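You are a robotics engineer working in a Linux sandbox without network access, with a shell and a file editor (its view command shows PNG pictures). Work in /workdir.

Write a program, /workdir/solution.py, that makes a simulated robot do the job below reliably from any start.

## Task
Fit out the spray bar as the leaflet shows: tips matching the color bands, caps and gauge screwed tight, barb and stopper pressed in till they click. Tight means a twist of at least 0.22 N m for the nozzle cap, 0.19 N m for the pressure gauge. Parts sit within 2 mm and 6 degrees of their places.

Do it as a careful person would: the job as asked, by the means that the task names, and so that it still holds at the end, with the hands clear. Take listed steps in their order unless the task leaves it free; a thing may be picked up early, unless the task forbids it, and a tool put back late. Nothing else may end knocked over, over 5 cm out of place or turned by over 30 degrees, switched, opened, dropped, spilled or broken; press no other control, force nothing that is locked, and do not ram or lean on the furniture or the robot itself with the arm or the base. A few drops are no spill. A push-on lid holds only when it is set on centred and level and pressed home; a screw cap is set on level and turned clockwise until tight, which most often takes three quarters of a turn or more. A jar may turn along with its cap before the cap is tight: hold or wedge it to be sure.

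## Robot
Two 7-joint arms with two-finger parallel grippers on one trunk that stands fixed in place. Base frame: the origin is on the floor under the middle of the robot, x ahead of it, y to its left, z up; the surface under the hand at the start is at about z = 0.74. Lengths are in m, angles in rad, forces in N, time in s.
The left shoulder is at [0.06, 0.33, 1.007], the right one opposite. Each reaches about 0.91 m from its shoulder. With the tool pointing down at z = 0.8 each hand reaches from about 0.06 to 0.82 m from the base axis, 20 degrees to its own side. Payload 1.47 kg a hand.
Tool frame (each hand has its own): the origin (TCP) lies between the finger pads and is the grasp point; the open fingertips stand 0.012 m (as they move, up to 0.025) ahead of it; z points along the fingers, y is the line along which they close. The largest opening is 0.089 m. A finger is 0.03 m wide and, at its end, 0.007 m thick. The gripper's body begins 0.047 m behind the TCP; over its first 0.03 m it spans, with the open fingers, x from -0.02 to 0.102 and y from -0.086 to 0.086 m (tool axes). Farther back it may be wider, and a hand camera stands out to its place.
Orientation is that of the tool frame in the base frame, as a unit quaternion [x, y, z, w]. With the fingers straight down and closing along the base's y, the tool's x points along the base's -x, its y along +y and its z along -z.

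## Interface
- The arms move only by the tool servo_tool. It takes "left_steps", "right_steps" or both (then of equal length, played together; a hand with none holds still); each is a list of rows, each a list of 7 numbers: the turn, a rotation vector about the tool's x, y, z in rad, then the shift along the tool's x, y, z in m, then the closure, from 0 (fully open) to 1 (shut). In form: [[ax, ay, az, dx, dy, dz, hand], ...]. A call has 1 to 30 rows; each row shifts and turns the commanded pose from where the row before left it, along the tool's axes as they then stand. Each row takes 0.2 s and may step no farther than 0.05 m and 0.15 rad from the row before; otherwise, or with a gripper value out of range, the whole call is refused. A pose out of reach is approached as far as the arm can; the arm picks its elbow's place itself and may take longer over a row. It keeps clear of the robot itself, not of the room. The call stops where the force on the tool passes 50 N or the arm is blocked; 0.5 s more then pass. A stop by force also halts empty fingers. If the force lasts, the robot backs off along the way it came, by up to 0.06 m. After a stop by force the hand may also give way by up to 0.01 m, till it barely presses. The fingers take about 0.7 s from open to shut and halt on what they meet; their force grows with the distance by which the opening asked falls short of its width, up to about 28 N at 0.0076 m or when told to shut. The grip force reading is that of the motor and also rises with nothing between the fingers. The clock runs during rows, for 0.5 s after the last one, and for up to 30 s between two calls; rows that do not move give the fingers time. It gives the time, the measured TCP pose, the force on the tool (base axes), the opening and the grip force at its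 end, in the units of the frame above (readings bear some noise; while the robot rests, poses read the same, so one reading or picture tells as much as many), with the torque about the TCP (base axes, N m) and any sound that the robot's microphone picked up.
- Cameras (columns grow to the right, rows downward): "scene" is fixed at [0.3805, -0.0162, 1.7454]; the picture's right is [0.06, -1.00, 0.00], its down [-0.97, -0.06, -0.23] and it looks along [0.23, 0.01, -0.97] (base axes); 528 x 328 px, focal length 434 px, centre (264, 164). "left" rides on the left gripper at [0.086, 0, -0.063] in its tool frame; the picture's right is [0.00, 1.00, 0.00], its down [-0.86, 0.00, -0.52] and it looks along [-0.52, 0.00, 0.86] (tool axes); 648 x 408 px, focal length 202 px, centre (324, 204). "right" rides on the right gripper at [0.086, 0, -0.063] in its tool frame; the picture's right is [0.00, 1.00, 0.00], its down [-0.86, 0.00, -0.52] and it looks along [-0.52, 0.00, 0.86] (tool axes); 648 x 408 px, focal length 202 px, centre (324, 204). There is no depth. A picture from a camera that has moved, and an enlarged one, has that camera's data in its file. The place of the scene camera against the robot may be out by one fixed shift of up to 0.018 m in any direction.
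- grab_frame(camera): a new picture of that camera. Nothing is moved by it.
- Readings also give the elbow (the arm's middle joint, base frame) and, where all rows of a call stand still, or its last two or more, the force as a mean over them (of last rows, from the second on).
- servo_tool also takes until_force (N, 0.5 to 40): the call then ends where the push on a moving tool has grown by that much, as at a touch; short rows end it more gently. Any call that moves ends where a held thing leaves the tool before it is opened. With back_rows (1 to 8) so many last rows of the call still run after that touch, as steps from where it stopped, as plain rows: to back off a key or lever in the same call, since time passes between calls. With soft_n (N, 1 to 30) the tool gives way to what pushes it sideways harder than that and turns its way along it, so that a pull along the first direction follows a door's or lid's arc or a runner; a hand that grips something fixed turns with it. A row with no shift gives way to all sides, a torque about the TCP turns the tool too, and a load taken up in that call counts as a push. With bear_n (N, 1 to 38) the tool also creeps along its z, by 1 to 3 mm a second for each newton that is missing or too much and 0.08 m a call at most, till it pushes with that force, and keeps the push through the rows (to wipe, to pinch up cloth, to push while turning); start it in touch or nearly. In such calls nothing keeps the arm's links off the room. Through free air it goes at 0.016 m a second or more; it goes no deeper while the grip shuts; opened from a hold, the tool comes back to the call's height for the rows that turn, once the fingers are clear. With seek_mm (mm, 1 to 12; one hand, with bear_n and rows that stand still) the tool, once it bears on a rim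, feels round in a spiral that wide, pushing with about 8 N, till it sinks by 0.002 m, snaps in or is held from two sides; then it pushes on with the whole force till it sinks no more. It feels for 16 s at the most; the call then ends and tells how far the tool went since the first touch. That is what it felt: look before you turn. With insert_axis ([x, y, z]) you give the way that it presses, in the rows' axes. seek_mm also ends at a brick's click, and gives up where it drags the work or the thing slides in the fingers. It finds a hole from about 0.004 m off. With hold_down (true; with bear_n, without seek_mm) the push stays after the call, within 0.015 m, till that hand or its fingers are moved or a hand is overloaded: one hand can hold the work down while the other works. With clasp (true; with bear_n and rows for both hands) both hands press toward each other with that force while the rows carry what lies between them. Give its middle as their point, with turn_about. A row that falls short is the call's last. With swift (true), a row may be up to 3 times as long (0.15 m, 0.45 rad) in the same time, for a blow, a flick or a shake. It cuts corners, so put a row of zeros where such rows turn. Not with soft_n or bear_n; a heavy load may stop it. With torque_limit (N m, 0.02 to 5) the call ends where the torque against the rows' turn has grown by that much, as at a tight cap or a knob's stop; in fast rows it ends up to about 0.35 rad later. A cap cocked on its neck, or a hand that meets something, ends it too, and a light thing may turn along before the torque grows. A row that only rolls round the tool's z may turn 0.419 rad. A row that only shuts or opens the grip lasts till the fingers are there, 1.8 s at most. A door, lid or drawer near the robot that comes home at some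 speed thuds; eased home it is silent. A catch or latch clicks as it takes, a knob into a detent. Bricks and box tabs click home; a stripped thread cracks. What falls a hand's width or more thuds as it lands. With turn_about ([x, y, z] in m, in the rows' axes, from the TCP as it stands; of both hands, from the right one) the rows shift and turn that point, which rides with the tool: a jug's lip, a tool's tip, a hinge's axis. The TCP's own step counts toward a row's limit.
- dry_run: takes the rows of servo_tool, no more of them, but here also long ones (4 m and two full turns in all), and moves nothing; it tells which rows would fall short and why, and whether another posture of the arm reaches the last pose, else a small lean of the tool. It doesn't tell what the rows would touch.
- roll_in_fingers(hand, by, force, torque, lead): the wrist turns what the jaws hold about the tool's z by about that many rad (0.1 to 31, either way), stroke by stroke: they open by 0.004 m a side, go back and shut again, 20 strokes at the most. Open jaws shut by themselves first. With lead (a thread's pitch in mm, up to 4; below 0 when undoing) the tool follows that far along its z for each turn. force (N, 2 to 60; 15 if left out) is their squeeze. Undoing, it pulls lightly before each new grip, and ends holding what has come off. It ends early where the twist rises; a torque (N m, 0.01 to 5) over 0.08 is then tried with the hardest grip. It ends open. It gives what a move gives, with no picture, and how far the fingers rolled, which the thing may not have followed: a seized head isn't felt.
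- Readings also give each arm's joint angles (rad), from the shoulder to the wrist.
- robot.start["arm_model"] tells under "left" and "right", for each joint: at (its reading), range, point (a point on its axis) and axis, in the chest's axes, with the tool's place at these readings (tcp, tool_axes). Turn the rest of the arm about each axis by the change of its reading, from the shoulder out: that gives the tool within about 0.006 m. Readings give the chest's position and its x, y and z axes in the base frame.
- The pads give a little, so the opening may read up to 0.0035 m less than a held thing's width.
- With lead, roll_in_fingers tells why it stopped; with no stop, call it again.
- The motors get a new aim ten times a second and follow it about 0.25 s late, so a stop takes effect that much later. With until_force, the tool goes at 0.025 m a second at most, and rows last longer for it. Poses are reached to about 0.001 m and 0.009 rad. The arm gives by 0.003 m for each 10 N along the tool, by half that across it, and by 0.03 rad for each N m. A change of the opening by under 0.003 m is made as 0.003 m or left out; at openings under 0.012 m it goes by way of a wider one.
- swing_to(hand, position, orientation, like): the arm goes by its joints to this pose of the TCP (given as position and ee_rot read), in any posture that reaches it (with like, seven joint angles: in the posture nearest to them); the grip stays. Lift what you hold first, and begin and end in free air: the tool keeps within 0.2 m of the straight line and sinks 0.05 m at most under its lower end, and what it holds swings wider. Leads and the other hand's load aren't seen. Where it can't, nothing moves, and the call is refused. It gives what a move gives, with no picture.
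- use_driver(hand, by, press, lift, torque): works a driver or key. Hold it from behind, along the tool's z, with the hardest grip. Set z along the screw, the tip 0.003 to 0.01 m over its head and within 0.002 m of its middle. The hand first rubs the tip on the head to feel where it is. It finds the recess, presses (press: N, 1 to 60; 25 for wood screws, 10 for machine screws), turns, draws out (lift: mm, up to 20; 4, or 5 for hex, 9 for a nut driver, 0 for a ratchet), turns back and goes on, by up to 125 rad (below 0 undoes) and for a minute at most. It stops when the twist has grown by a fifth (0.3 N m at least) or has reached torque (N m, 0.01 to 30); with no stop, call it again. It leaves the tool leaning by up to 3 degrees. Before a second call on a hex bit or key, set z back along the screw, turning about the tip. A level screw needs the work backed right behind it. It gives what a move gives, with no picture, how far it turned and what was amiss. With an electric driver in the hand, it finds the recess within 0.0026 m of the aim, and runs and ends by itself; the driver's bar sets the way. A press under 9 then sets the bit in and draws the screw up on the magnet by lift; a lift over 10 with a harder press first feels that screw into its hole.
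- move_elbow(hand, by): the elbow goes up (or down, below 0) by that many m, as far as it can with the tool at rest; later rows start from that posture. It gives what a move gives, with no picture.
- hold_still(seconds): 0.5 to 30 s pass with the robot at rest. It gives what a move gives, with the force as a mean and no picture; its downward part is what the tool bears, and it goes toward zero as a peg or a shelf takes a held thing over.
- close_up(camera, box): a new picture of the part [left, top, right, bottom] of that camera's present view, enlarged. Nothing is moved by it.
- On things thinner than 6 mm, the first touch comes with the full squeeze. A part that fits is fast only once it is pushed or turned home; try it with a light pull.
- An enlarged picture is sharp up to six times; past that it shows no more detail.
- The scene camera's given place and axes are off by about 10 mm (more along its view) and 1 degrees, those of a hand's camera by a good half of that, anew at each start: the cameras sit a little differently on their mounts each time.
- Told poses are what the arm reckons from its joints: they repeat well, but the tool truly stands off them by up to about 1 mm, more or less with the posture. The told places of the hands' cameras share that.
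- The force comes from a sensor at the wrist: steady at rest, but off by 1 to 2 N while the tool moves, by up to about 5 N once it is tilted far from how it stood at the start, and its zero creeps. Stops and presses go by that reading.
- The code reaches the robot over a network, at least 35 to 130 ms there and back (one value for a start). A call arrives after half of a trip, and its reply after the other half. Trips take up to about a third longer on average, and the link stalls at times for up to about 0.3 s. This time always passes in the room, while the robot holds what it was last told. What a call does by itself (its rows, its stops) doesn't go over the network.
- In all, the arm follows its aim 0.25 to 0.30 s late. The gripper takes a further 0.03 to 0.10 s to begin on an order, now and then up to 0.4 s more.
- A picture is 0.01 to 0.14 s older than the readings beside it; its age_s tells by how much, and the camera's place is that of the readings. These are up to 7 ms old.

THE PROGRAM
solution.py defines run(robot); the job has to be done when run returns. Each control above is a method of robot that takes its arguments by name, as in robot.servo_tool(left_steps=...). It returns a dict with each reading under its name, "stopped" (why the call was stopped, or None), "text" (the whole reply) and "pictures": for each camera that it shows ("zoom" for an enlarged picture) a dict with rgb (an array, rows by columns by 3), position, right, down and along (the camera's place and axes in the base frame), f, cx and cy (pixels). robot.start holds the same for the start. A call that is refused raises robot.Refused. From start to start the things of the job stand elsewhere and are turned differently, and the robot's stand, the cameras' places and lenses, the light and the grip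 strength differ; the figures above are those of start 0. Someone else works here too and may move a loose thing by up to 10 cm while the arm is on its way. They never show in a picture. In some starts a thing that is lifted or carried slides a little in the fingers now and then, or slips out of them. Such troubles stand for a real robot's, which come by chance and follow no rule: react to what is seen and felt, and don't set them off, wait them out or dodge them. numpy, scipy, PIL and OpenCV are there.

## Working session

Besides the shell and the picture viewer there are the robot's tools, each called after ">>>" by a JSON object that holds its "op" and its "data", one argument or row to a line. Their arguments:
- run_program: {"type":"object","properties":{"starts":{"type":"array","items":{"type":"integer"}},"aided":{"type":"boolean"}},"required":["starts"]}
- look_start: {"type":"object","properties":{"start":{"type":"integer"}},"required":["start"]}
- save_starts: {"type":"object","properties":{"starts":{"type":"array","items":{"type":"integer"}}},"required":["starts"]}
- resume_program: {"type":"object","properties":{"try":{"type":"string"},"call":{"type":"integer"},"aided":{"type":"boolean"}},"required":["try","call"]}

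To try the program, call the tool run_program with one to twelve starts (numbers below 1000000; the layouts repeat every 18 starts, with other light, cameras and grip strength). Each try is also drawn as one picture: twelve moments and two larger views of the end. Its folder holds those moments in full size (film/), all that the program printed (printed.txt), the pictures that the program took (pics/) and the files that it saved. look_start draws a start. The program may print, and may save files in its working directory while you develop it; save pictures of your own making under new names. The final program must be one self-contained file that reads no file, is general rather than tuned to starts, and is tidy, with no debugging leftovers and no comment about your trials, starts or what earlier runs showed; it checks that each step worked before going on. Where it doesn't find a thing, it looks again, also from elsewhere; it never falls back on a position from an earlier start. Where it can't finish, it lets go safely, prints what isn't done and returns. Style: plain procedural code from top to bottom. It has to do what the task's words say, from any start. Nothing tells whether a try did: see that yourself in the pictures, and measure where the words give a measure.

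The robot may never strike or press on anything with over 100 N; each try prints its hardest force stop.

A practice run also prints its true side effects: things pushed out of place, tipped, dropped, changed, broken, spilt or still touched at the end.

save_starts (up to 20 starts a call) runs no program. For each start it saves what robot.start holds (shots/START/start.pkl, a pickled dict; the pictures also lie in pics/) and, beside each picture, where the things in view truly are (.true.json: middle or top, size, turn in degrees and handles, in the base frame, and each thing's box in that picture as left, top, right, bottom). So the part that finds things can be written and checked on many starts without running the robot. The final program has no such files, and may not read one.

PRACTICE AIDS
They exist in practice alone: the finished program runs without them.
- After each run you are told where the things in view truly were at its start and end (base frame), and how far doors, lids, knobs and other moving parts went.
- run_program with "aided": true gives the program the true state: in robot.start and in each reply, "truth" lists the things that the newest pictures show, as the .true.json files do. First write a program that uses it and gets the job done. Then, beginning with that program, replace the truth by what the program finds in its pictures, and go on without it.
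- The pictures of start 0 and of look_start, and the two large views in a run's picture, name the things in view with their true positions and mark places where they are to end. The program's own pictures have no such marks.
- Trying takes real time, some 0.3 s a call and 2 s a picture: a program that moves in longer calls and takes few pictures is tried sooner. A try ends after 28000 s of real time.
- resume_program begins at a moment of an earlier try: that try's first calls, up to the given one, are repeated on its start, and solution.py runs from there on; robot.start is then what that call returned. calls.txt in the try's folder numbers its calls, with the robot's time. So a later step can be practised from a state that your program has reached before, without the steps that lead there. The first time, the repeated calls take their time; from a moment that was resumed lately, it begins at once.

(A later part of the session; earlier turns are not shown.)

```bash
cd /workdir; cat dev/src/b_vision.py
```

```text
# ---------------------------------------------------------------- shapes and colours

RING = np.array([level(turn) for turn in np.linspace(0, 2 * np.pi, 36, endpoint=False)])


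def drum(bottom, top, radius, top_radius=None):
    """Corner points of a round piece; sizes in mm."""
    return np.r_[RING * radius + UP * bottom, RING * (top_radius or radius) + UP * top] * MM


def block(xs, ys, zs):
    """Corner points of a box; limits in mm."""
    return np.array([(x, y, z) for x in xs for y in ys for z in zs]) * MM


# Limits on (log red/green, log blue/green, log brightness), each taken against the table's:
# three weights, the least sum, and the sum's margin in a plain case.
COLOURS = {
    "yellow": [(0, -1, 0, 0.21, 0.35), (-1, -1, 0, 0.09, 0.15), (1, 0, 0, -0.12, 0.15)],
    "wood": [(0, -1, 0, 0.3, 0.25), (1, 0, 0, 0.12, 0.12)],
    "orange": [(1, 0.3, 0, 0.33, 0.2), (0, -1, 0, 0.27, 0.2), (1, 1, 0, -0.12, 0.15)],
    "red": [(1, 0, 0, 0.45, 0.45), (0, 1, 0, -0.33, 0.12), (1, -2, 0, 0.3, 0.3)],
    "green": [(-1, -1, 0, 0.45, 0.45), (-1, 0, 0, 0.1, 0.2)],
    "blue": [(-1, 1, 0, 0.28, 0.28), (0, 1, 0, 0.1, 0.15)],
    "purple": [(1, 1, 0, 0.4, 0.4), (0, 1, 0, 0.15, 0.15), (1, 0, 0, 0.1, 0.15)],
    "black": [(0.7, -0.7, -1, 0.28, 0.25), (1, 0, 0, -0.04, 0.06), (-1, 0, 0, -0.4, 0.1), (0, 1, 0, -0.35, 0.1)],
    "dark": [(0, 0, -1, 0.0, 0.5)],
    "paper": [(0, 0.4, 1, 0.05, 0.2), (0, 1, 0, -0.45, 0.1), (1, -1, 0, 0.12, 0.08)],
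    "white": [(0, 0.6, 1, 0.08, 0.2), (0, 1, 0, -0.42, 0.1), (1, -1, 0, 0.08, 0.08)],
}

# Per kind: its colour, the pieces in that colour, its other pieces, and the tilts at which it rests,
# the usual one first.  Heights count from the end that goes in first.
TIP = [drum(0, 4, 9.35), drum(4, 18, 6.5), drum(18, 20, 6.5, 4.5)]
KINDS = {
    "strainer": ("yellow", [drum(23.7, 26.6, 9.3), drum(0, 2, 6.3)], [drum(2, 23.7, 6.15)], (0, 83, 180)),
    "gasket": ("orange", [drum(0, 4, 9.25)], [], (0, 36)),
    "green tip": ("green", TIP, [], (0, 101, 180)),
    "yellow tip": ("yellow", TIP, [], (0, 101, 180)),
    "blue tip": ("blue", TIP, [], (0, 101, 180)),
    "red tip": ("red", TIP, [], (0, 101, 180)),
    "cap": ("black", [drum(0, 17, 16.6)], [], (0, 90)),
    "gauge": ("white", [drum(44, 44.5, 23.5)], [drum(22, 44, 26), drum(0, 22, 6.6)], (0, 50)),
    "barb": ("white", [drum(0, 14, 8), drum(14, 26, 13), drum(26, 58, 8.4)], [], (97, 0)),
    "stopper": ("purple", [drum(0, 13, 5.9), drum(13, 29, 11.8)], [], (90, 0, 180)),
    "peg rack": ("wood", [block((-16, 16), (-97.5, 97.5), (0, 6))], [], (0,)),
    "strainer rack": ("wood", [block((-16.5, 16.5), (-100, 100), (0, 12))], [], (0,)),
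    "fitting rack": ("wood", [block((-20, 20), (-82.5, 82.5), (0, 15))], [], (0,)),
    "nozzle": ("dark", [drum(-1, -1, 9.8)], [], ()),
    "inlet": ("dark", [drum(-1.2, -1.2, 8.2)], [], ()),
    "gauge port": ("dark", [drum(-1.2, -1.2, 6.85)], [], ()),
    "flush port": ("dark", [drum(-1.2, -1.2, 6.2)], [], ()),
}
LOOSE, RACKS = tuple(KINDS)[:10], tuple(KINDS)[10:13]
PEG_PLACES = (-0.075, -0.025, 0.025, 0.075)
PEG = [drum(6, 15, 7), drum(15, 19, 4)]
BANDS = ("green", "yellow", "blue", "red")

# The bar's ports: kind, place along the bar and height of the rim over the table, in mm.
PORTS = [("inlet", 220, 61), ("gauge port", 150, 61), ("nozzle", 75, 80), ("nozzle", 0, 80), ("nozzle", -75, 80),
         ("nozzle", -150, 80), ("flush port", -220, 61)]
STANDS = (-112.5, 112.5)
BAR = ([block((-13, 13), (-246, 246), (13, 33)), block((-9, 9), (-246, 246), (33, 39))]
       + [block((-44, 44), (y - 11, y + 11), (0, 9)) for y in STANDS]
       + [block((-19, 19), (y - 9, y + 9), (9, 49)) for y in STANDS]
       + [drum(9, 13, 6) + np.array([x, y, 0]) * MM for x in (-32, 32) for y in STANDS]
       + [block((-17, 17), (y - 17, y + 17), (9, 43)) for _, y, _ in PORTS]
       + [drum(43, rim, 13.3) + np.array([0, y, 0]) * MM for _, y, rim in PORTS])


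def placed(thing, pieces):
    return [thing["foot"] + piece @ thing["axes"].T for piece in pieces]


def solid(thing):
    return placed(thing, KINDS[thing["kind"]][1] + KINDS[thing["kind"]][2])


def radius_of(kind):
    return max(piece[:, 0].max() for piece in KINDS[kind][1] + KINDS[kind][2])


def middle(thing):
    points = np.concatenate(solid(thing))
    heights = (points - thing["foot"]) @ thing["axes"][:, 2]
    return thing["foot"] + thing["axes"][:, 2] * (heights.min() + heights.max()) / 2


def resting(kind, tilt, heading, floor):
    """A thing of that kind over the origin, tilted toward the heading and touching the floor."""
    thing = {"kind": kind, "foot": np.zeros(3), "axes": Rotation.from_euler("yz", [tilt, heading]).as_matrix()}
    thing["foot"] = UP * (floor - np.concatenate(solid(thing))[:, 2].min())
    return thing


def gripper_pieces(gap):
    """The gripper's boxes in the tool frame; the two finger plates come first."""
    face, tip = gap / 2 / MM, fingertip(gap) / MM
    fingers = [((-15.5, 15.5), (0, 7), (-42, -0.5)), ((-9, 9), (7, 12.5), (-42, -6)), ((-16, 16), (0, 20), (-75, -40)),
               ((-8, 8), (15, 38), (-80, -48)), ((-8, 8), (15, min(58, 88 - face)), (-90, -60))]
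    return ([block(xs, side * (face + np.array(ys)), tip + np.array(zs)) for xs, ys, zs in fingers for side in (-1, 1)]
            + [block((-29, 29), (-52, 52), (-100, -45)), block((-38, 38), (-52, 52), (-160, -100)),
               block((-58, -33), (-16, 16), (-118, -83)), block((70, 112), (-16, 16), (-100, -58)),
               block((-50, 50), (-50, 50), (-300, -160))])


def chroma(rgb):
    logs = np.log(rgb + 6)
    return np.stack([logs[..., 0] - logs[..., 1], logs[..., 2] - logs[..., 1]], -1)


def tones(view):
    """Hue and brightness of each pixel against the table's."""
    if "tones" not in view:
        rgb = cv2.GaussianBlur(view["rgb"], (0, 0), 0.6)
        hue, light = chroma(rgb), np.log(rgb + 6).mean(2)
        table = arms[view["hand"]]["table"]
        for width in (0.12, 0.06):
            bare = (np.abs(hue - table).max(2) < width) & (light > 3.7)
            table = np.median(hue[bare], 0) if bare.mean() > 0.03 else table
        usual = np.median(light[bare]) if bare.any() else np.median(light)
        bare = (bare & (np.abs(light - usual) < 0.35)).astype(np.float32)
        lit, share = (cv2.blur(cv2.blur(image, (91, 91)), (91, 91)) for image in (bare * (light - usual), bare))
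        view["tones"] = np.dstack([hue - table, light - usual - lit / (share + 0.05)]).astype(np.float32)
    return view["tones"]


def likeness(view, colour):
    """How well each pixel matches a colour: about 1 where it does, below 0 where it doesn't."""
    if colour not in view:
        limits = np.array(COLOURS[colour], np.float32)
        view[colour] = ((tones(view) @ limits[:, :3].T - limits[:, 3]) / limits[:, 4]).min(2)
    return view[colour]


def contrast(view, colour):
    """An image in which things of that colour stand out with true edges."""
    if (colour,) not in view:
        view[colour,] = tones(view) @ np.float32(COLOURS[colour][0][:3]) / COLOURS[colour][0][4]
    return view[colour,]


def covered(view, pieces):
    """The pixels that these pieces take up."""
    mask = np.zeros(view["rgb"].shape[:2], np.uint8)
    for piece in pieces:
        if ((piece - view["eye"]) @ view["axes"][:, 2]).min() > 0.01:
            cv2.fillConvexPoly(mask, cv2.convexHull(project(view, piece).astype(np.int32)), 1)
    return mask > 0


def own_fingers(view):
    if "fingers" not in view:
        place, axes = view["tool"]
        mask = covered(view, placed({"foot": place, "axes": axes}, gripper_pieces(view["opening"])[:10]))
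        view["fingers"] = cv2.dilate(mask.astype(np.uint8), np.ones((7, 7), np.uint8)) > 0
    return view["fingers"]


def pixels_per_mm(view, point):
    return view["f"] * MM / ((point - view["eye"]) @ view["axes"][:, 2])


# ---------------------------------------------------------------- fitting shapes to pictures

def outline(view, pieces, plain=()):
    """Points on the outline of some convex pieces, and the outline's normals in the picture.

    The plain pieces have no outline of their own; they only hide what lies behind them.
    """
    hulls, points, normals, owners = [], [], [], []
    for number, piece in enumerate(list(pieces) + list(plain)):
        corners = cv2.convexHull(project(view, piece).astype(np.float32), returnPoints=False)[:, 0]
        loop = piece[np.r_[corners, corners[0]]]
        flat = project(view, loop)
        sides = np.diff(flat, axis=0)
        facing = unit(np.column_stack([sides[:, 1], -sides[:, 0]]) + 1e-12)
        way = np.r_[0, np.cumsum(np.linalg.norm(sides, axis=1))]
        stops = np.arange(0.5, way[-1], max(1.0, way[-1] / 150, pixels_per_mm(view, piece[0])))
        hulls.append((facing, (facing * flat[:-1]).sum(1), np.linalg.norm(piece.mean(0) - view["eye"])))
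        points.append(np.column_stack([np.interp(stops, way, column) for column in loop.T]))
        normals.append(facing[np.searchsorted(way, stops) - 1])
        owners.append(np.full(len(stops), number))
    points, normals, owners = np.concatenate(points), np.concatenate(normals), np.concatenate(owners)
    beside, depths = project(view, points) + normals, np.array([hull[2] for hull in hulls])[owners]
    free = (owners < len(pieces)) & in_picture(view, beside, 3) & (sample(own_fingers(view), beside) == 0)
    for number, (facing, limits, depth) in enumerate(hulls):
        if number < len(pieces):
            free &= (owners == number) | ((beside @ facing.T - limits).max(1) > 0)
        else:
            free &= (depths < depth) | (((beside - 4 * normals) @ facing.T - limits).max(1) > 0)
    return points[free], normals[free]


def outline_of(view, thing):
    return outline(view, *(placed(thing, pieces) for pieces in KINDS[thing["kind"]][1:3]))


def fit(view, thing, freedom, reaches):
    """Move a thing till its outline lies on the picture's edges, and note from 0 to 1 how well it does.

    Each row of freedom is a shift and a turn by which the thing may well be off; reaches are in mm.
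    """
    colour, pieces = KINDS[thing["kind"]][:2]
    image, thing, freedom = contrast(view, colour), dict(thing), np.array(freedom)
    total, stiff = np.zeros(len(freedom)), 3 * np.eye(len(freedom))
    for reach in reaches:
        pivot = np.concatenate(placed(thing, pieces)).mean(0)
        scale = pixels_per_mm(view, pivot)
        rows, misses = edge_equations(view, image, *outline_of(view, thing), pivot, max(1.5, reach * scale), 0.05)
        step = robust_step(rows @ freedom.T, misses, stiff, -stiff @ total, max(0.5, reach * scale / 5))
        total += step
        move = step @ freedom
        turn = Rotation.from_rotvec(move[3:]).as_matrix()
        thing.update(foot=pivot + move[:3] + turn @ (thing["foot"] - pivot), axes=turn @ thing["axes"])
    points, normals = outline_of(view, thing)
    if len(points) < 12:
        return dict(thing, match=0.0)
    pixels = project(view, points)
    misses, steepness = find_edges(image, pixels, normals, max(2.0, 1.5 * scale))
    filled = sample(likeness(view, colour), pixels - max(1.5, scale) * normals) > 0
    return dict(thing, match=float(np.mean(filled * (steepness > 0.06) / (1 + (misses / max(1.0, 0.7 * scale)) ** 2))))


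def shift(way, size):
    return np.r_[np.array(way) * size, 0, 0, 0]


def twist(way, size):
    return np.r_[0, 0, 0, np.array(way) * size]


ON_A_FLOOR = [shift((1, 0, 0), 0.02), shift((0, 1, 0), 0.02), twist(UP, 0.7)]


def pegs():
    return [{"foot": rack["foot"] + rack["axes"][:, 1] * along, "axes": rack["axes"]}
            for rack in world["racks"] if rack["kind"] == "peg rack" for along in PEG_PLACES]


def floor_at(place):
    """Height of the table or rack under a place."""
    for rack in world["racks"]:
        size = KINDS[rack["kind"]][1][0].max(0)
        if (np.abs((place - rack["foot"]) @ rack["axes"])[:2] < size[:2]).all():
            return TABLE + size[2]
    return TABLE


def ways_to_rest(view, kind, pixel, heading):
    """The poses in which a thing of that kind could show at this pixel, the usual ones first."""
    spot = on_plane(view, pixel, TABLE + 0.012)
    floor = TABLE if kind in RACKS else floor_at(spot)
    if kind == "gasket":
        peg = min(pegs(), key=lambda peg: across(peg["foot"], spot), default=None)
        away = across(peg["foot"], spot) if peg else 1.0
        poses = [(0, 0, TABLE + 0.015)] * (away < 0.007) + [(0, 0, floor)] * (away > 0.012)
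        if 0.007 <= away < 0.018:
            poses.append((36 * DEG, np.arctan2(*(spot - peg["foot"])[1::-1]), floor))
        groups = [poses]
    elif kind in RACKS:
        groups = [[(0, heading + np.pi / 2, floor)]]
    else:
        turns = 8 if kind == "stopper" else 2
        groups = [[(tilt * DEG, heading + 2 * np.pi * turn / turns, floor) for turn in range(turns if tilt % 180 else 1)]
                  for tilt in KINDS[kind][3]]
    for group in groups:
        things = [resting(kind, *pose) for pose in group]
        for thing in things:
            shown = placed(thing, KINDS[kind][1][:1] if kind == "strainer" else KINDS[kind][1])
            centre = np.concatenate(shown).mean(0)
            thing["foot"] = thing["foot"] + on_plane(view, pixel, centre[2]) - centre
        yield things


def blobs(view, mask, least, most):
    """Middle pixel and heading of the long side for each patch whose area, in square mm, is in range."""
    count, labels, stats, centres = cv2.connectedComponentsWithStats(mask.astype(np.uint8))
    for label in range(1, count):
        spot = on_plane(view, centres[label], TABLE)
        area = stats[label, cv2.CC_STAT_AREA] / pixels_per_mm(view, spot) ** 2
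        if least < area < most and 0.27 < spot[0] < 0.98 and abs(spot[1]) < 0.62:
            ground = on_plane(view, np.argwhere(labels == label)[::3, ::-1], TABLE)[:, :2]
            long_side = np.linalg.eigh(np.cov(ground.T))[1][:, 1]
            yield centres[label] + 0.5, np.arctan2(long_side[1], long_side[0])


def cores(view, mask, radius):
    """What stays of a mask's patches, their holes filled, when that many mm are pared off."""
    filled = np.zeros(mask.shape, np.uint8)
    cv2.drawContours(filled, cv2.findContours(mask.astype(np.uint8), cv2.RETR_EXTERNAL, cv2.CHAIN_APPROX_SIMPLE)[0], -1, 1, -1)
    scale = pixels_per_mm(view, on_plane(view, np.array(mask.shape[::-1]) / 2, TABLE))
    return cv2.distanceTransform(filled, cv2.DIST_L2, 5) > radius * scale


def find(view, kind, hidden):
    """All things of a kind that the view shows outside the hidden pixels."""
    colour, pieces = KINDS[kind][:2]
    mask = (likeness(view, colour) > 0) & ~hidden
    if kind in RACKS:
        spots = list(blobs(view, cores(view, mask, 3), 3000, 10000))
    else:
        pare = {"cap": 11, "gauge": 12, "barb": 3, "gasket": 0, "strainer": 1}.get(kind, 2)
        spots = list(blobs(view, cores(view, mask, pare), 15, 2500 if colour in ("white", "black") else 900))
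    found = []
    for pixel, heading in spots:
        tries = []
        for rank, things in enumerate(ways_to_rest(view, kind, pixel, heading)):
            for thing in things:
                thing = fit(view, thing, ON_A_FLOOR, (7, 4, 2, 1.2))
                tries.append(dict(thing, match=thing["match"] - 0.12 * (rank > 0)))
            if any(thing["match"] > 0.8 for thing in tries):
                break
        best = max(tries, key=lambda thing: thing["match"], default=None)
        if best and best["match"] > 0.35 and in_picture(view, project(view, np.concatenate(placed(best, pieces))), 2).all():
            sight = unit(view["eye"] - best["foot"])
            found.append(dict(best, worth=best["match"] * sight[2] * pixels_per_mm(view, best["foot"]) ** 0.25))
    return found


def best_of(things, apart):
    """The things that no better seen one comes nearer to than that."""
    kept = []
    for thing in sorted(things, key=lambda thing: -thing["worth"]):
        if all(across(middle(thing), middle(other)) > apart for other in kept):
            kept.append(thing)
    return kept


# ---------------------------------------------------------------- what stands on the table

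GRID = np.stack(np.meshgrid(np.arange(0.3, 1.0, 0.002), np.arange(-0.62, 0.62, 0.002), [0.0], indexing="ij"), -1)[:, :, 0]


def from_above(view, image, height):
    """An image laid out on the grid, and the cells that the view holds."""
    pixels = project(view, GRID + UP * height)
    return sample(image, pixels), in_picture(view, pixels, 2)


def leaflet_pixels(view):
    """The pixels of any wide sheet of paper."""
    paper = cv2.morphologyEx((likeness(view, "paper") > 0).astype(np.uint8), cv2.MORPH_CLOSE, np.ones((5, 5), np.uint8))
    mask = np.zeros(paper.shape, np.uint8)
    for contour in cv2.findContours(paper, cv2.RETR_EXTERNAL, cv2.CHAIN_APPROX_SIMPLE)[0]:
        ground = on_plane(view, contour[:, 0], TABLE)
        if cv2.contourArea(ground[:, :2].astype(np.float32)) > 0.006 and ground[:, 0].mean() > 0.75 > 1.3 * abs(ground[:, 1].mean()):
            cv2.fillConvexPoly(mask, cv2.convexHull(contour), 1)
    return mask > 0


def find_leaflet(views):
    """Slabs that step back and up over the leaning leaflet."""
    hides, shows = np.zeros((2,) + GRID.shape[:2], bool)
    for view in views:
        paper, seen = from_above(view, leaflet_pixels(view).astype(np.float32), TABLE)
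        hides |= seen & (paper > 0.5)
        shows |= seen & (paper < 0.5) & (from_above(view, np.abs(tones(view)[..., :2]).max(2), TABLE)[0] < 0.07)
    cells = GRID[cv2.morphologyEx((hides & ~shows).astype(np.uint8), cv2.MORPH_OPEN, np.ones((3, 3), np.uint8)) > 0]
    if not len(cells):
        return []
    rim = cells[cv2.convexHull(cells[:, :2].astype(np.float32), returnPoints=False)[:, 0]]
    return [np.r_[rim + (0.014 * step, 0, TABLE + 0.045 * step), rim + (0.014 * step, 0, TABLE + 0.045 * (step + 1))]
            for step in range(7)]


def find_racks(views):
    """The wooden racks; the one for the gaskets has pegs where the other has dark holes."""
    racks = []
    for view in views:
        for rack in best_of([rack for kind in RACKS for rack in find(view, kind, leaflet_pixels(view))], 0.03):
            spots = [drum(10, 10, 4) + np.array([0, along, 0]) for along in PEG_PLACES]
            top, holes = (np.median(tones(view)[covered(view, placed(rack, pieces)), 2]) for pieces in (KINDS[rack["kind"]][1], spots))
            holed = holes < top - 0.55
            racks.append(rack if rack["kind"] == "fitting rack" else dict(rack, kind="strainer rack" if holed else "peg rack"))
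    return best_of(racks, 0.03)


def band_colours(views, bar):
    """How much of each band colour shows around the neck of each nozzle."""
    shares = np.zeros((4, len(BANDS)))
    for view in views:
        for row, (_, along, _) in enumerate(PORTS[2:6]):
            neck = covered(view, placed(bar, [drum(43, 55, 17) + np.array([0, along, 0]) * MM]))
            shares[row] += [(likeness(view, colour)[neck] > 0).sum() for colour in BANDS]
    return shares


def fit_bar(views, bar):
    """The bar shifted to where its bores show darkest within their rims, with that score."""
    shifts = np.array([(x, y, 0) for x in range(-18, 19, 2) for y in range(-8, 9, 2)]) * MM
    scores = np.zeros(len(shifts))
    for view in views:
        for kind, along, rim in PORTS:
            centre = bar["foot"] + (bar["axes"][:, 1] * along + UP * rim) * MM
            if in_picture(view, project(view, centre), 30):
                for sign, radius in ((1, 11.5), (-1, radius_of(kind) / MM - 2)):
                    pixels = project(view, centre + shifts[:, None] + RING[::2] * radius * MM)
                    scores += sign * np.clip(sample(tones(view)[..., 2], pixels), -0.8, 0).mean(1)
    return dict(bar, foot=bar["foot"] + shifts[scores.argmax()], score=scores.max())


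def find_stands(views):
    """The bar's middle and turn, by the red feet of its two stands; None if they don't show."""
    layers = [from_above(view, ((likeness(view, "red") > 0) & ~leaflet_pixels(view)).astype(np.float32), TABLE + 0.008)
              for view in views]
    red = sum(layer * seen for layer, seen in layers) / np.maximum(1, sum(seen for _, seen in layers))
    offsets = np.moveaxis(np.mgrid[-70:71, -70:71] * 2.0, 0, -1)
    tries = []
    for turn in np.arange(-90, 90, 3) * DEG:
        x, y = np.abs(offsets @ level(turn)[:2]), np.abs(np.abs(offsets @ level(turn + np.pi / 2)[:2]) - STANDS[1])
        feet, around = (20 < x) & (x < 44) & (y < 11), (20 < x) & (x < 52) & (y < 19)
        score = cv2.filter2D(red.astype(np.float32), -1, (1.5 * feet - 0.5 * around) / feet.sum(), borderType=cv2.BORDER_CONSTANT)
        tries.append((score.max(), turn, GRID[np.unravel_index(score.argmax(), score.shape)] + UP * TABLE))
    score, turn, foot = max(tries, key=lambda entry: entry[0])
    return (foot, turn) if score > 0.2 else None


def find_ports(views, foot, turn):
    """The bar the right way round, and its ports with the colours of their bands; None if these don't show."""
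    ends = [fit_bar(views, {"foot": foot, "axes": Rotation.from_euler("z", turn + half).as_matrix()}) for half in (0, np.pi)]
    for bar in sorted(ends, key=lambda bar: -bar["score"]):
        shares = band_colours(views, bar)
        rows, colours = linear_sum_assignment(np.sqrt(shares), maximize=True)
        if shares[rows, colours].min() > 25:
            bands = [None, None] + [BANDS[colour] for colour in colours] + [None]
            return bar, [{"kind": kind, "band": band, "axes": bar["axes"], "holds": [],
                          "foot": bar["foot"] + (bar["axes"][:, 1] * along + UP * rim) * MM}
                         for band, (kind, along, rim) in zip(bands, PORTS)]
    return None


def fitted_pieces():
    """The bar with all that has been fitted to it."""
    return placed(world["bar"], BAR) + [piece for port in world["ports"] for part in port["holds"] for piece in solid(part)]


def out_of_sight(view):
    """The pixels in which no loose part can show."""
    if "hidden" not in view:
        hidden = own_fingers(view) | leaflet_pixels(view) | covered(view, world["leaflet"][:1] + fitted_pieces())
        view["hidden"] = cv2.dilate(hidden.astype(np.uint8), np.ones((3, 3), np.uint8)) > 0
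    return view["hidden"]


def find_parts(view):
    """The loose parts that a view shows."""
    hidden = out_of_sight(view)
    wood = cv2.dilate(covered(view, [solid(rack)[0] for rack in world["racks"]]).astype(np.uint8), np.ones((5, 5), np.uint8)) > 0
    parts = [part for kind in LOOSE for part in find(view, kind, hidden | wood if KINDS[kind][0] == "yellow" else hidden)]
    return best_of(parts, 0.0175)


def in_plain_sight(view, part):
    pixels = project(view, np.concatenate(solid(part)))
    return in_picture(view, pixels, 8).all() and sample(out_of_sight(view), pixels).mean() < 0.25
```

```bash
cd /workdir; cat dev/src/c_plan.py dev/src/d_look.py dev/src/e_job.py
```

```text
# ---------------------------------------------------------------- choosing how to take and place a part

# Per kind, in mm: how deep its foot ends under the port's rim, and how far over its foot the fingers
# must stay to let it in.
SEATS = {"strainer": (34, 17), "gasket": (7.5, -2), "tip": (3.5, 5.5), "cap": (12, 1), "gauge": (10, 16),
         "barb": (14, 15), "stopper": (13, 7)}
SCREWED = ("cap", "gauge")
JAW_ROOM = 6 * MM
MARGINS = (1.5, 3.5, 7.0)
HEADINGS = np.arange(-180, 180, 10) * DEG


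def seat_of(kind):
    return np.array(SEATS[kind.split()[-1]]) * MM


def grips_for(kind):
    """The sound ways to hold a kind of part between the pads.

    Each has the tool's lean while the part is upright, the part's foot in the tool frame, the width
    held, how well the pads cover it, and the height of the fingers' lowest corner over the foot.
    """
    known = world.setdefault("grips", {})
    if kind not in known:
        pieces = [(np.abs(piece[:, 0]).max(), piece[:, 2].min(), piece[:, 2].max())
                  for piece in KINDS[kind][1] + KINDS[kind][2]]
        grid = np.meshgrid(np.arange(-180, 180, 5) * DEG, np.arange(-28, 29, 2) * MM, np.arange(-28, 80, 1.0) * MM)
        lean, ahead, high = (values.reshape(-1, 1) for values in grid)
        width, cover, tip = np.zeros((3, len(lean)))

        def depth(s, h, end):
            x, z = (s - ahead) * np.cos(lean) + (h - high) * np.sin(lean), (s - ahead) * np.sin(lean) - (h - high) * np.cos(lean)
            return np.minimum(0.015 - np.abs(x), np.minimum(end - 0.001 - z, z - end + 0.037))

        for radius, bottom, top in sorted(pieces, key=lambda piece: (piece[0], piece[2] - piece[1])):
            end = fingertip(2 * radius)
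            section = np.meshgrid(np.linspace(-radius, radius, 7), (bottom, top))
            touched = (depth(section[0].ravel(), section[1].ravel(), end) > -1.5 * MM).any(1)
            held = np.clip(depth(0, np.linspace(bottom, top, 7)[1:-1], end) / (3 * MM), 0, 1).mean(1)
            touched |= held > 0
            width[touched], tip[touched] = 2 * radius, end
            cover[touched] = held[touched] * (top - bottom > 2.5 * MM)
        lean, ahead, high = lean[:, 0], ahead[:, 0], high[:, 0]
        foot = np.column_stack([-ahead * np.cos(lean) - high * np.sin(lean), 0 * lean, high * np.cos(lean) - ahead * np.sin(lean)])
        grips = {"lean": lean, "foot": foot, "width": width, "cover": cover, "tip": tip, "ahead": ahead,
                 "lowest": high - finger_drop(lean, tip)}
        known[kind] = {name: values[cover > 0.3] for name, values in grips.items()}
    return known[kind]


def finger_drop(lean, tip):
    """How far the fingers' lowest corner lies under the TCP."""
    return (tip - 0.5 * MM) * np.cos(lean) + 15.5 * MM * np.abs(np.sin(lean))


def skin(piece, spacing):
    """Points all over a box."""
    low, high = piece.min(0), piece.max(0)
    points = np.stack(np.meshgrid(*[np.linspace(a, b, int((b - a) / spacing) + 2) for a, b in zip(low, high)]), -1).reshape(-1, 3)
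    return points[(np.isclose(points, low) | np.isclose(points, high)).any(1)]


def gripper_points(width):
    """Points on the fingers, shut on that width and opened, and points on the rest of the hand."""
    known = world.setdefault("skins", {})
    if width not in known:
        opened = gripper_pieces(width + JAW_ROOM)
        known[width] = (np.concatenate([skin(piece, 0.004) for piece in opened[:4] + gripper_pieces(width)[:2]]),
                        np.concatenate([skin(piece, 0.012) for piece in opened[4:]]))
    return known[width]


def obstacles(without):
    """The pieces of all that stands on the table, but for one loose part or one port's neck."""
    things = [thing for thing in world["racks"] + world["parts"] if thing is not without]
    pieces = [piece for thing in things for piece in solid(thing)] + [piece for peg in pegs() for piece in placed(peg, PEG)]
    fitted = [piece for piece in fitted_pieces()
              if without is None or "holds" not in without or across(piece.mean(0), without["foot"]) > 0.01 or piece[:, 2].max() < TABLE + 0.05]
    return pieces + fitted + world["leaflet"]


def height_maps(centre, pieces):
    """Heights around a place in cells of 1 mm, once for each of the margins."""
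    corner = centre[:2] - 0.35
    heights = np.full((700, 700), TABLE, np.float32)
    for piece in sorted(pieces, key=lambda piece: piece[:, 2].max()):
        cells = np.round((piece[:, 1::-1] - corner[::-1]) / MM).astype(np.int32)
        cv2.fillConvexPoly(heights, cv2.convexHull(cells), float(piece[:, 2].max()))
    discs = [cv2.getStructuringElement(cv2.MORPH_ELLIPSE, (int(2 * margin + 1.5) | 1,) * 2) for margin in MARGINS]
    return corner, [cv2.dilate(heights, disc) for disc in discs]


def room_under(maps, margin, points):
    """For each set of points, the least height by which they clear what is under them."""
    corner, layers = maps
    cells = np.clip(np.round((points[..., :2] - corner) / MM).astype(int), 0, 699)
    return (points[..., 2] - layers[margin][cells[..., 0], cells[..., 1]]).min(-1)


def stances(thing):
    """The headings from which a thing can be held, each with the difference from its upright lean."""
    axis = thing["axes"][:, 2]
    tilt, heading = np.arccos(np.clip(axis[2], -1, 1)), np.arctan2(axis[1], axis[0])
    if abs(axis[2]) > 0.995:
        return HEADINGS, np.full(len(HEADINGS), -tilt)
    return np.array([heading, heading + np.pi]), np.array([-tilt, tilt])


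def can_stand(thing, grips, floor):
    """Which grips leave the tool at a workable lean with the fingers over the floor."""
    good = np.zeros(len(grips["lean"]), bool)
    for offset in set(stances(thing)[1]):
        lean = wrap(grips["lean"] + offset)
        height = thing["foot"][2] - grips["foot"][:, 0] * np.sin(lean) + grips["foot"][:, 2] * np.cos(lean)
        good |= (lean > -38 * DEG) & (lean < 68 * DEG) & (height - finger_drop(lean, grips["tip"]) > floor + 0.3 * MM)
    return good


def stance_costs(thing, grip, maps):
    """The tool poses that hold a thing with that grip, and for each hand what speaks against them."""
    headings, offsets = stances(thing)
    leans = wrap(grip["lean"] + offsets)
    axes = np.array([tool_axes(heading, lean) for heading, lean in zip(headings, leans)])
    places = thing["foot"] - axes @ grip["foot"]
    fingers, body = (places[:, None] + points @ axes.transpose(0, 2, 1) for points in gripper_points(grip["width"]))
    tight = [room_under(maps, margin, fingers) < 0.2 * MM for margin in range(3)]
    cost = np.select(tight, [np.inf, 2.0, 0.7], 0.0) + np.interp(room_under(maps, 2, body), (0.002, 0.003, 0.012), (1e3, 1.5, 0))
    costs = {}
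    for hand in SIDE:
        under_wrist = wrist_places(hand, places, axes)[:, None] + np.r_[RING[::3] * 0.04 - UP * 0.05, [-UP * 0.065]]
        askew = np.abs(wrap(headings - outward(hand, thing["foot"])))
        costs[hand] = (cost + np.interp(stretch(hand, places, axes), (0.22, 0.27, 0.6, 0.637, 0.638), (1e3, 0, 0, 1.5, 1e3))
                       + np.where((room_under(maps, 2, under_wrist) < 0.008) | (leans < -38 * DEG) | (leans > 68 * DEG), 1e3, 0)
                       + 0.5 * askew + 2.0 * np.maximum(leans, 0) * np.sin(np.minimum(askew, np.pi / 2)) ** 2 * (leans > 0.6))
    return [(place, heading, lean) for place, heading, lean in zip(places, headings, leans)], costs


def stroke_around(costs, best):
    """How many heading steps are free on either side of the best one, up to 60 degrees."""
    return [next(step for step in range(1, 8) if step == 7 or costs[(best + way * step) % len(costs)] > 5) - 1 for way in (1, -1)]


def plan_move(part, goal, port=None, hands=tuple(SIDE)):
    """The best hand, grip and tool poses to bring a part to a goal pose, or None."""
    kind = part["kind"]
    grips = grips_for(kind)
    depth, least = seat_of(kind)
    usable = can_stand(part, grips, floor_at(middle(part))) & can_stand(goal, grips, TABLE)
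    base = 4 * (1 - grips["cover"]) + np.abs(grips["ahead"]) / 0.03
    if port:
        usable &= (grips["lowest"] >= least) & (grips["lean"] > -1 * DEG)
        base = base + np.abs(grips["lean"] - 32 * DEG) / (20 * DEG) + (grips["lowest"] - least) / 0.02 * (kind not in ("strainer", "gasket"))
        base = base + np.maximum(0, least + 0.003 - grips["lowest"]) / 0.003 * (kind in ("strainer", "gasket"))
    else:
        base = base + np.abs(wrap(grips["lean"] + stances(part)[1][0])) / (90 * DEG)
    here, there = height_maps(part["foot"], obstacles(part)), height_maps(goal["foot"], obstacles(port or part))
    best, tried = {"cost": 12.0}, set()
    for index in np.flatnonzero(usable)[np.argsort(base[usable])]:
        grip = {name: values[index] for name, values in grips.items()}
        alike = (grip["lean"], round(grip["ahead"] / 0.004), round(grip["lowest"] / 0.003))
        if base[index] >= best["cost"] or len(tried) > 400:
            break
        if alike in tried:
            continue
        tried.add(alike)
        picks, pick_costs = stance_costs(part, grip, here)
        if min(pick_costs[hand].min() for hand in hands) + base[index] >= best["cost"]:
            continue
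        sunk = 0 if not port else depth if kind in SCREWED else min(depth, grip["lowest"] - 0.001)
        puts, put_costs = stance_costs(dict(goal, foot=goal["foot"] - UP * sunk), grip, there)
        for hand in hands:
            pick, put = pick_costs[hand].argmin(), put_costs[hand].argmin()
            cost = base[index] + pick_costs[hand][pick] + put_costs[hand][put] + 0.5 * (hand != world["at work"])
            stroke = stroke_around(put_costs[hand], put) if port and kind in SCREWED else (6, 6)
            cost += np.interp(sum(stroke), (3, 4, 10), (1e3, 2, 0))
            if cost < best["cost"]:
                best = {"cost": cost, "hand": hand, "grip": grip, "pick": picks[pick], "put": puts[put],
                        "stroke": (puts[put][1] + stroke[0] * 10 * DEG, puts[put][1] - stroke[1] * 10 * DEG)}
    return best if "hand" in best else None


# ---------------------------------------------------------------- looking around

def put_to_work(hand):
    """One hand works at a time; the other waits at its side of the table."""
    if world["at work"] != hand:
        park(OTHER[hand])
        world["at work"] = hand
    for lean in (31 * DEG, 40 * DEG, 22 * DEG):
        if "table" in arms[hand] and arms[hand]["calibrated"]:
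            return
        travel(hand, (np.array([0.5 + lean / 10, 0.42 * SIDE[hand], 1.02]), 0.0, lean))
        arms[hand]["calibrated"] = calibrate(hand)


def look_down(hand, spot, height, heading, zoom, shift=(0, 0)):
    """A picture of a spot of the table from that high over it, or over a place beside it."""
    put_to_work(hand)
    eye = np.r_[spot[:2] + shift, TABLE + height]
    for lean in (14 * DEG, 22 * DEG, 30 * DEG):
        axes = tool_axes(heading, lean)
        pose = (eye - axes @ CAMERA_PLACE, heading, lean)
        if stretch(hand, pose[0], axes) < 0.63:
            break
    travel(hand, within_reach(hand, pose))
    return view_of(hand, np.r_[spot[:2], TABLE], zoom)


def survey(shift):
    """Pictures of the whole table."""
    spots = {"left": [(0.46, 0.3), (0.74, 0.3)], "right": [(0.46, -0.3), (0.74, -0.3), (0.74, 0.0), (0.46, 0.0)]}
    return [look_down(hand, np.array(spot), 0.38, 0.0, 1.7, shift)
            for hand in (world["at work"], OTHER[world["at work"]]) for spot in spots[hand]]


def take_in_the_table():
    """Find the leaflet, the racks, the bar and the loose parts."""
    for shift in ((0, 0), (-0.06, 0.07), (-0.03, -0.08)):
        views = survey(shift)
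        stands = find_stands(views)
        if stands:
            front = look_down(world["at work"], stands[0], 0.3, 0.0, 1.7, (-0.2, shift[1]))
            found = find_ports(views + [front], *stands)
            world.update(leaflet=find_leaflet(views), racks=[])
            world["racks"] = find_racks(views)
            if found:
                world["bar"], world["ports"] = found
                world["parts"] = best_of([part for view in views for part in find_parts(view)], 0.0175)
                if pegs():
                    return
    if "bar" not in world:
        raise Trouble("the bar and its colour bands were not found")


def look_closely(hand, spot, shift=(0, 0)):
    """Bring what is known of the parts around a spot up to date; returns those now seen."""
    view = look_down(hand, spot, 0.25, outward(hand, spot), 2.3, shift)
    seen = [dict(part, close=True) for part in find_parts(view)]
    world["parts"] = seen + [part for part in world["parts"] if not in_plain_sight(view, part)
                             and all(across(middle(part), middle(new)) > 0.0175 for new in seen)]
    return seen


# ---------------------------------------------------------------- taking and placing

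def in_the_hand(hand, held):
    """The held part's pose in the room."""
    place, axes = tool_pose(hand)
    return {"kind": held["kind"], "foot": place + axes @ held["foot"], "axes": axes @ held["axes"]}


def against_the_hand(hand, part):
    """A part's pose in the tool frame."""
    place, axes = tool_pose(hand)
    return {"kind": part["kind"], "foot": (part["foot"] - place) @ axes, "axes": axes.T @ part["axes"]}


def settle(hand, place, within=0.35 * MM, tries=8):
    """Nudge the tool till it reads that near a place; the joints move in steps, so each nudge turns it a little."""
    _, heading, lean = commanded(hand)
    for attempt in range(tries):
        miss = place - tool_pose(hand)[0]
        if np.hypot(*miss[:2]) < within * (1 + attempt / tries) and abs(miss[2]) < 2 * within:
            return
        nudge = 0.25 * DEG * np.array([np.cos(2.4 * attempt), np.sin(2.4 * attempt)])
        follow(hand, [(place + 0.5 * miss * (attempt % 2), heading + nudge[0], lean + nudge[1])])


def pick_up(part, plan):
    """Grip a part as planned and lift it; returns its pose in the tool frame."""
    hand, grip = plan["hand"], plan["grip"]
    put_to_work(hand)
    arms[hand]["closure"] = 1 - (grip["width"] + JAW_ROOM) / FULL_OPEN
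    place, _, lean = plan["pick"]
    travel(hand, plan["pick"])
    if creep(hand, np.r_[place[:2], max(TABLE + 0.052 + finger_drop(lean, grip["tip"]), place[2] + 0.02)], slow=0):
        raise Trouble("the hand met something over the " + part["kind"])
    seen = fit(view_of(hand, middle(part), 5), part, ON_A_FLOOR, (4, 2, 1, 0.6))
    note("hover", part["kind"], (middle(seen) - middle(part)) / MM, seen["match"])
    if seen["match"] < 0.3 or across(middle(seen), middle(part)) > 5 * MM:
        raise Trouble("the %s is not where it was seen" % part["kind"])
    place = place + middle(seen) - middle(part)
    touched = creep(hand, np.r_[place[:2], commanded(hand)[0][2] - 0.005], slow=0) or creep(hand, place)
    note("down", touched, (tool_pose(hand)[0] - place) / MM, reading(hand, "wrist_force"))
    if touched and tool_pose(hand)[0][2] > place[2] + 2 * MM:
        raise Trouble("the fingers met something beside the " + part["kind"])
    settle(hand, place, 0.6 * MM, 4)
    width = set_jaws(hand, 0 if part["kind"] != "gasket" else grip["width"] - 3.5 * MM)
    note("shut", width / MM, reading(hand, "grasp_force"), reading(hand, "wrist_force"))
    held = against_the_hand(hand, seen)
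    world["parts"] = [other for other in world["parts"] if other is not part]
    if not grip["width"] - 4 * MM < width < grip["width"] + 2.5 * MM:
        raise Trouble("the jaws did not shut on the " + part["kind"])
    axis = unit(held["axes"][:, 2] * (1, 0, 1))
    held.update(foot=held["foot"] * (1, 0, 1), axes=np.column_stack([np.cross((0, 1, 0), axis), (0, 1, 0), axis]))
    start = commanded(hand)
    follow(hand, leg(start, raised(start, 0.02), 0.005))
    return held


def see_held(hand, held):
    """The held part's pose in the tool frame as the camera shows it now."""
    part, axes = in_the_hand(hand, held), tool_pose(hand)[1]
    view = view_of(hand, middle(part), 3 if radius_of(part["kind"]) > 0.02 else 4 if radius_of(part["kind"]) > 0.01 else 5.5)
    freedom = [shift(axes[:, 0], 0.002), shift(axes[:, 1], 0.001), shift(axes[:, 2], 0.002), twist(axes[:, 1], 3 * DEG)]
    seen = fit(view, part, freedom, (3, 1.5, 0.8, 0.4))
    note("held", part["kind"], (seen["foot"] - part["foot"]) @ tool_axes(commanded(hand)[1], 0) / MM, np.degrees(np.arcsin(seen["axes"][:, 2] @ level(commanded(hand)[1]))), seen["match"], opening(hand) / MM)
    return dict(against_the_hand(hand, seen), match=seen["match"])


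def see_port(hand, port):
    view = view_of(hand, port["foot"], 6)
    seen = fit(view, port, ON_A_FLOOR[:2], (3, 1.5, 0.8, 0.4))
    free = fit(view, seen, ON_A_FLOOR[:2] + [shift(UP, 0.02)], (0.8, 0.4, 0.4))
    note("port", port["kind"], (seen["foot"] - port["foot"]) / MM, seen["match"], (free["foot"] - seen["foot"]) / MM)
    return seen


def upright_over(hand, held, foot, heading):
    """The tool pose that holds the part upright with its foot at that place."""
    lean = np.arctan2(held["axes"][0, 2], -held["axes"][2, 2])
    return foot - tool_axes(heading, lean) @ held["foot"], heading, lean


def present(hand, held, port, heading):
    """Hold the part next to its port, and measure both from the one pose."""
    foot = port["foot"] + UP * 0.012 - level(heading) * (radius_of(held["kind"]) + 0.017)
    pose = upright_over(hand, held, foot, heading)
    travel(hand, pose)
    if creep(hand, pose[0], slow=0):
        raise Trouble("the hand met something near the port")
    return see_held(hand, held), see_port(hand, port)
```

```bash
cd /workdir; cat dev/x1.py dev/src/z_log.py dev/mk.sh dev/lg.py dev/vz.py dev/pics.py dev/calls.py
```

```text
def note(*a):
    print('%5.0f'%world['readings']['clock'],len(_LOG),*[np.round(x,2).tolist() if isinstance(x,(float,np.ndarray,np.floating)) else x for x in a])
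def begin(robot):
    world.update({"robot": robot, "readings": robot.start, "at work": None})
    for hand in SIDE:
        arms[hand] = {"heading": -np.pi*SIDE[hand], "closure": 0.0, "eye": CAMERA_PLACE, "eye_axes": CAMERA_AXES}
        take_stock(hand)
    put_to_work("left")
    take_in_the_table()
def fetch(kind,port):
    goal=dict(kind=kind,foot=port['foot'],axes=np.eye(3))
    part=min([p for p in world['parts'] if p['kind']==kind],key=lambda p:across(p['foot'],port['foot'])+0.1*(p['foot'][2]<0.754 and kind=='gasket'))
    plan=plan_move(part,goal,port)
    part=min([p for p in look_closely(plan['hand'],middle(part)) if p['kind']==kind],key=lambda p:across(p['foot'],part['foot']))
    plan=plan_move(part,goal,port); g=plan['grip']
    note('PLAN',kind,part['foot']*1000,plan['hand'],plan['cost'],np.degrees([plan['pick'][1],plan['pick'][2],plan['put'][1],plan['put'][2]]),g['lowest']*1e3,g['ahead']*1e3)
    return plan,pick_up(part,plan)
def run(robot):
    begin(robot)
    port=world['ports'][2]
    for kind in ('strainer','gasket',port['band']+' tip','cap'):
        plan,held=fetch(kind,port); hand=plan['hand']
        heading=plan['stroke'][0] if kind=='cap' else plan['put'][1]
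        held,seen=present(hand,held,port,heading)
        if kind=='strainer': port['foot']=seen['foot']
        over=upright_over(hand,held,port['foot']+UP*(0.022 if kind=='cap' else 0.012),commanded(hand)[1])
        follow(hand,leg(commanded(hand),(np.r_[commanded(hand)[0][:2],over[0][2]],*over[1:]),0.01)+leg((np.r_[commanded(hand)[0][:2],over[0][2]],*over[1:]),over,0.01))
        near=upright_over(hand,held,port['foot']+UP*0.003,over[1])[0]
        t=creep(hand,near); settle(hand,near)
        note('near',t,(in_the_hand(hand,held)['foot']-port['foot'])/MM)
        depth={'strainer':plan['grip']['lowest']-0.001,'gasket':plan['grip']['lowest']-0.0005,'cap':0.016}.get(kind,0.006)
        end=upright_over(hand,held,port['foot']-UP*depth,over[1])[0]
        t=creep(hand,end,4,0.02)
        if kind=='gasket': settle(hand,end)
        note('in',t,(in_the_hand(hand,held)['foot']-port['foot'])/MM,reading(hand,'wrist_force'),world['readings']['text'][:200] if t else '')
        view_of(hand,port['foot'],4)
        if kind=='cap': break
        set_jaws(hand,plan['grip']['width']+JAW_ROOM)
        s=commanded(hand); up=(s[0]+UP*0.03,s[1],s[2]); follow(hand,leg(s,up,0.008)+leg(up,(up[0]-level(s[1])*0.04,s[1],s[2]),0.02))
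        view_of(hand,port['foot'],6)
        port['holds'].append(dict(kind=kind,foot=port['foot']-UP*seat_of(kind)[0],axes=np.eye(3)))
    _NOTES.append({k:v for k,v in world.items() if k not in('robot','readings','grips','skins')}); _NOTES.append((plan,held))


# ================= DEV ONLY =================
import pickle as _pk, time as _time, traceback as _tb
_LOG=[]; _VIEWS=[]; _NP=[0]; _NOTES=[]
_ask=ask
def ask(control, **a):
    r=_ask(control, **a)
    rec={k:v for k,v in r.items() if k not in('pictures',)}
    rec['_pics']={c:{k:v for k,v in p.items() if k!='rgb'} for c,p in (r.get('pictures') or {}).items()}
    if rec['_pics']: rec['_n']=_NP[0]; _NP[0]+=1
    _LOG.append((control,a,rec)); return r
_take_view=take_view
def take_view(hand, box):
    v=_take_view(hand, box)
    import sys
    f=sys._getframe(1); names=[]
    while f and len(names)<4: names.append(f.f_code.co_name); f=f.f_back
    v['n']=_NP[0]-1
    _VIEWS.append(dict({k:x for k,x in v.items() if k!='rgb'},call=len(_LOG),stack=names))
    return v
def _dump(robot):
    st={k:v for k,v in robot.start.items() if k!='pictures'}
    st['pictures']={c:{k:v for k,v in p.items() if k!='rgb'} for c,p in (robot.start.get('pictures') or {}).items()}
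    _pk.dump(dict(log=_LOG,views=_VIEWS,start=st,notes=_NOTES,arms=arms),open('log.pkl','wb'))
_run=run
def run(robot):
    try: _run(robot)
    except Exception: print(_tb.format_exc())
    finally: _dump(robot)
#!/bin/bash
cd /workdir; cat dev/src/a_base.py dev/src/b_vision.py dev/src/c_plan.py dev/src/d_look.py dev/src/e_job.py "$@" dev/src/z_log.py > solution.py && python3 -c "import ast;ast.parse(open('/workdir/solution.py').read())"
import pickle,glob,cv2,numpy as np,json,os,sys
def rundir(n):
    return sorted(glob.glob('/workdir/runs/%03d_*'%n))[0] if isinstance(n,int) else n
def load(n):
    d=rundir(n); L=pickle.load(open(d+'/log.pkl','rb'))
    fs=[f for f in sorted(glob.glob(d+'/pics/*.png'),key=lambda f:int(os.path.basename(f).split('_')[0])) if not os.path.basename(f).startswith('000_')]
    L['files']=fs; L['dir']=d; L['k']=int(d.split('start')[-1].split('_')[0])
    return L
def view(L,i):
    v=dict(L['views'][i]); v['rgb']=cv2.imread(L['files'][v['n']])[...,::-1].astype(np.float32); return v
def bgr(v): return np.ascontiguousarray(np.clip(v['rgb'],0,255)[...,::-1].astype('u1'))
def truth(k):
    T={}
    for c in ('scene','left','right'):
        t=json.load(open('/workdir/shots/%d/pics/000_%s.true.json'%(k%18,c)))
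        for e in (t if isinstance(t,list) else t['things']):
            p=e['centre']; T[(e['name'],tuple(p))]=e
    return list(T.values())
import sys; sys.path.insert(0,'/workdir/dev')
from lg import *; from mont import mont
import time
for _f in ('a_base','b_vision'): exec(open('/workdir/dev/src/%s.py'%_f).read())
def draw(v,things,im=None,col=(0,255,255),txt=True):
    im=bgr(v) if im is None else im
    for t in things:
        P,n=outline_of(v,t)
        for p in project(v,P): cv2.circle(im,(int(p[0]*16-8),int(p[1]*16-8)),8,col,-1,cv2.LINE_AA,4)
        if txt and len(P):
            p=project(v,P).max(0); cv2.putText(im,'%s %.2f'%(t['kind'][:5],t.get('match',0)),(int(p[0])-20,int(p[1])+8),0,0.38,(255,255,255),1,cv2.LINE_AA)
    return im
def survey_views(d):
    L=load(d)
    for h in SIDE:
        arms[h]=dict(L['arms'][h]); 
        if 'table' not in arms[h]:
            i=[i for i,v in enumerate(L['views']) if v['hand']==h][0]; arms[h]['table']=np.median(chroma(view(L,i)['rgb'][:80]),(0,1))
    return L,[view(L,i) for i,v in enumerate(L['views']) if v['stack'][0]=='look_down' or 'survey' in v['stack'][:4] and 'calibrate' not in v['stack']]
exec(open('/workdir/dev/src/c_plan.py').read())
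def setup(d):
    L,vs=survey_views(d); world['racks']=[]; world['at work']='left'
    world['leaflet']=find_leaflet(vs); world['racks']=find_racks(vs); world['bar'],world['ports']=find_ports(vs,*find_stands(vs))
    world['parts']=best_of(sum([find_parts(v) for v in vs],[]),0.0175)
    return L,vs
def short(p):
    if not p: return 'NONE'
    g=p['grip']
    return '%s c%.1f lean %d/%d/%d head %d/%d ahead %.0f low %.1f w %.0f cov %.2f str %d'%(p['hand'][0],p['cost'],*np.degrees([p['pick'][2],g['lean'],p['put'][2],p['pick'][1],p['put'][1]]).round(),g['ahead']*1e3,g['lowest']*1e3,g['width']*1e3,g['cover'],round(np.degrees(p['stroke'][0]-p['stroke'][1])))
exec(open('/workdir/dev/vz.py').read())
L=load(sys.argv[1] if '/' in sys.argv[1] else int(sys.argv[1])); cols,sc=int(sys.argv[2]),float(sys.argv[3]); ims=[]
for i,v in enumerate(L['views']):
    if any((str(v['call'])==s) or (s in v['stack'][:2]) or ('-' in s and int(s.split('-')[0])<=v['call']<=int(s.split('-')[1])) for s in sys.argv[4:]):
        im=bgr(view(L,i)); cv2.putText(im,'%d %s'%(v['call'],v['stack'][1]),(4,22),0,0.7,(0,255,255),2); ims.append(im)
mont(ims,'/workdir/v/a.png',cols,sc)
exec(open('/workdir/dev/vz.py').read())
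L=load(sys.argv[1] if '/' in sys.argv[1] else int(sys.argv[1])); a,b=int(sys.argv[2]),int(sys.argv[3])
import re
for i in range(a-1,min(b,len(L['log']))):
    c,arg,r=L['log'][i]
    if c=='close_up': print(i+1,'pic',r.get('_n'),arg['camera']); continue
    h='left' if 'left_steps' in arg or arg.get('hand')=='left' else 'right' if 'right_steps' in arg or arg.get('hand')=='right' else (sys.argv[4] if len(sys.argv)>4 else 'left')
    if h+'_position' not in r: print(i+1,c,r.get('text','')[:300]); continue
    rows=np.array(arg.get(h+'_steps',[[0]*7])); R=Rotation.from_quat(r[h+'_ee_rot']).as_matrix()
    extra=[l for l in r['text'].split('\n') if not re.match(r'(left_|right_|clock|chest)',l)]
    print(i+1,'%.1f'%r['clock'],h[0],len(rows),(R@rows[:,3:6].sum(0)*1e3).round(1),{k:v for k,v in arg.items() if 'steps' not in k},(np.array(r[h+'_position'])*1e3).round(1),'h%.1f l%.1f'%(np.degrees(np.arctan2(R[0,1],-R[1,1])),np.degrees(np.arctan2(R[2,0],-R[2,2]))),'F',r[h+'_wrist_force'],'Tz',r[h+'_wrist_torque'][2],'w%.1f'%(r[h+'_gripper_width']*1e3),r[h+'_grasp_force'],' '.join(extra)[:230])
```

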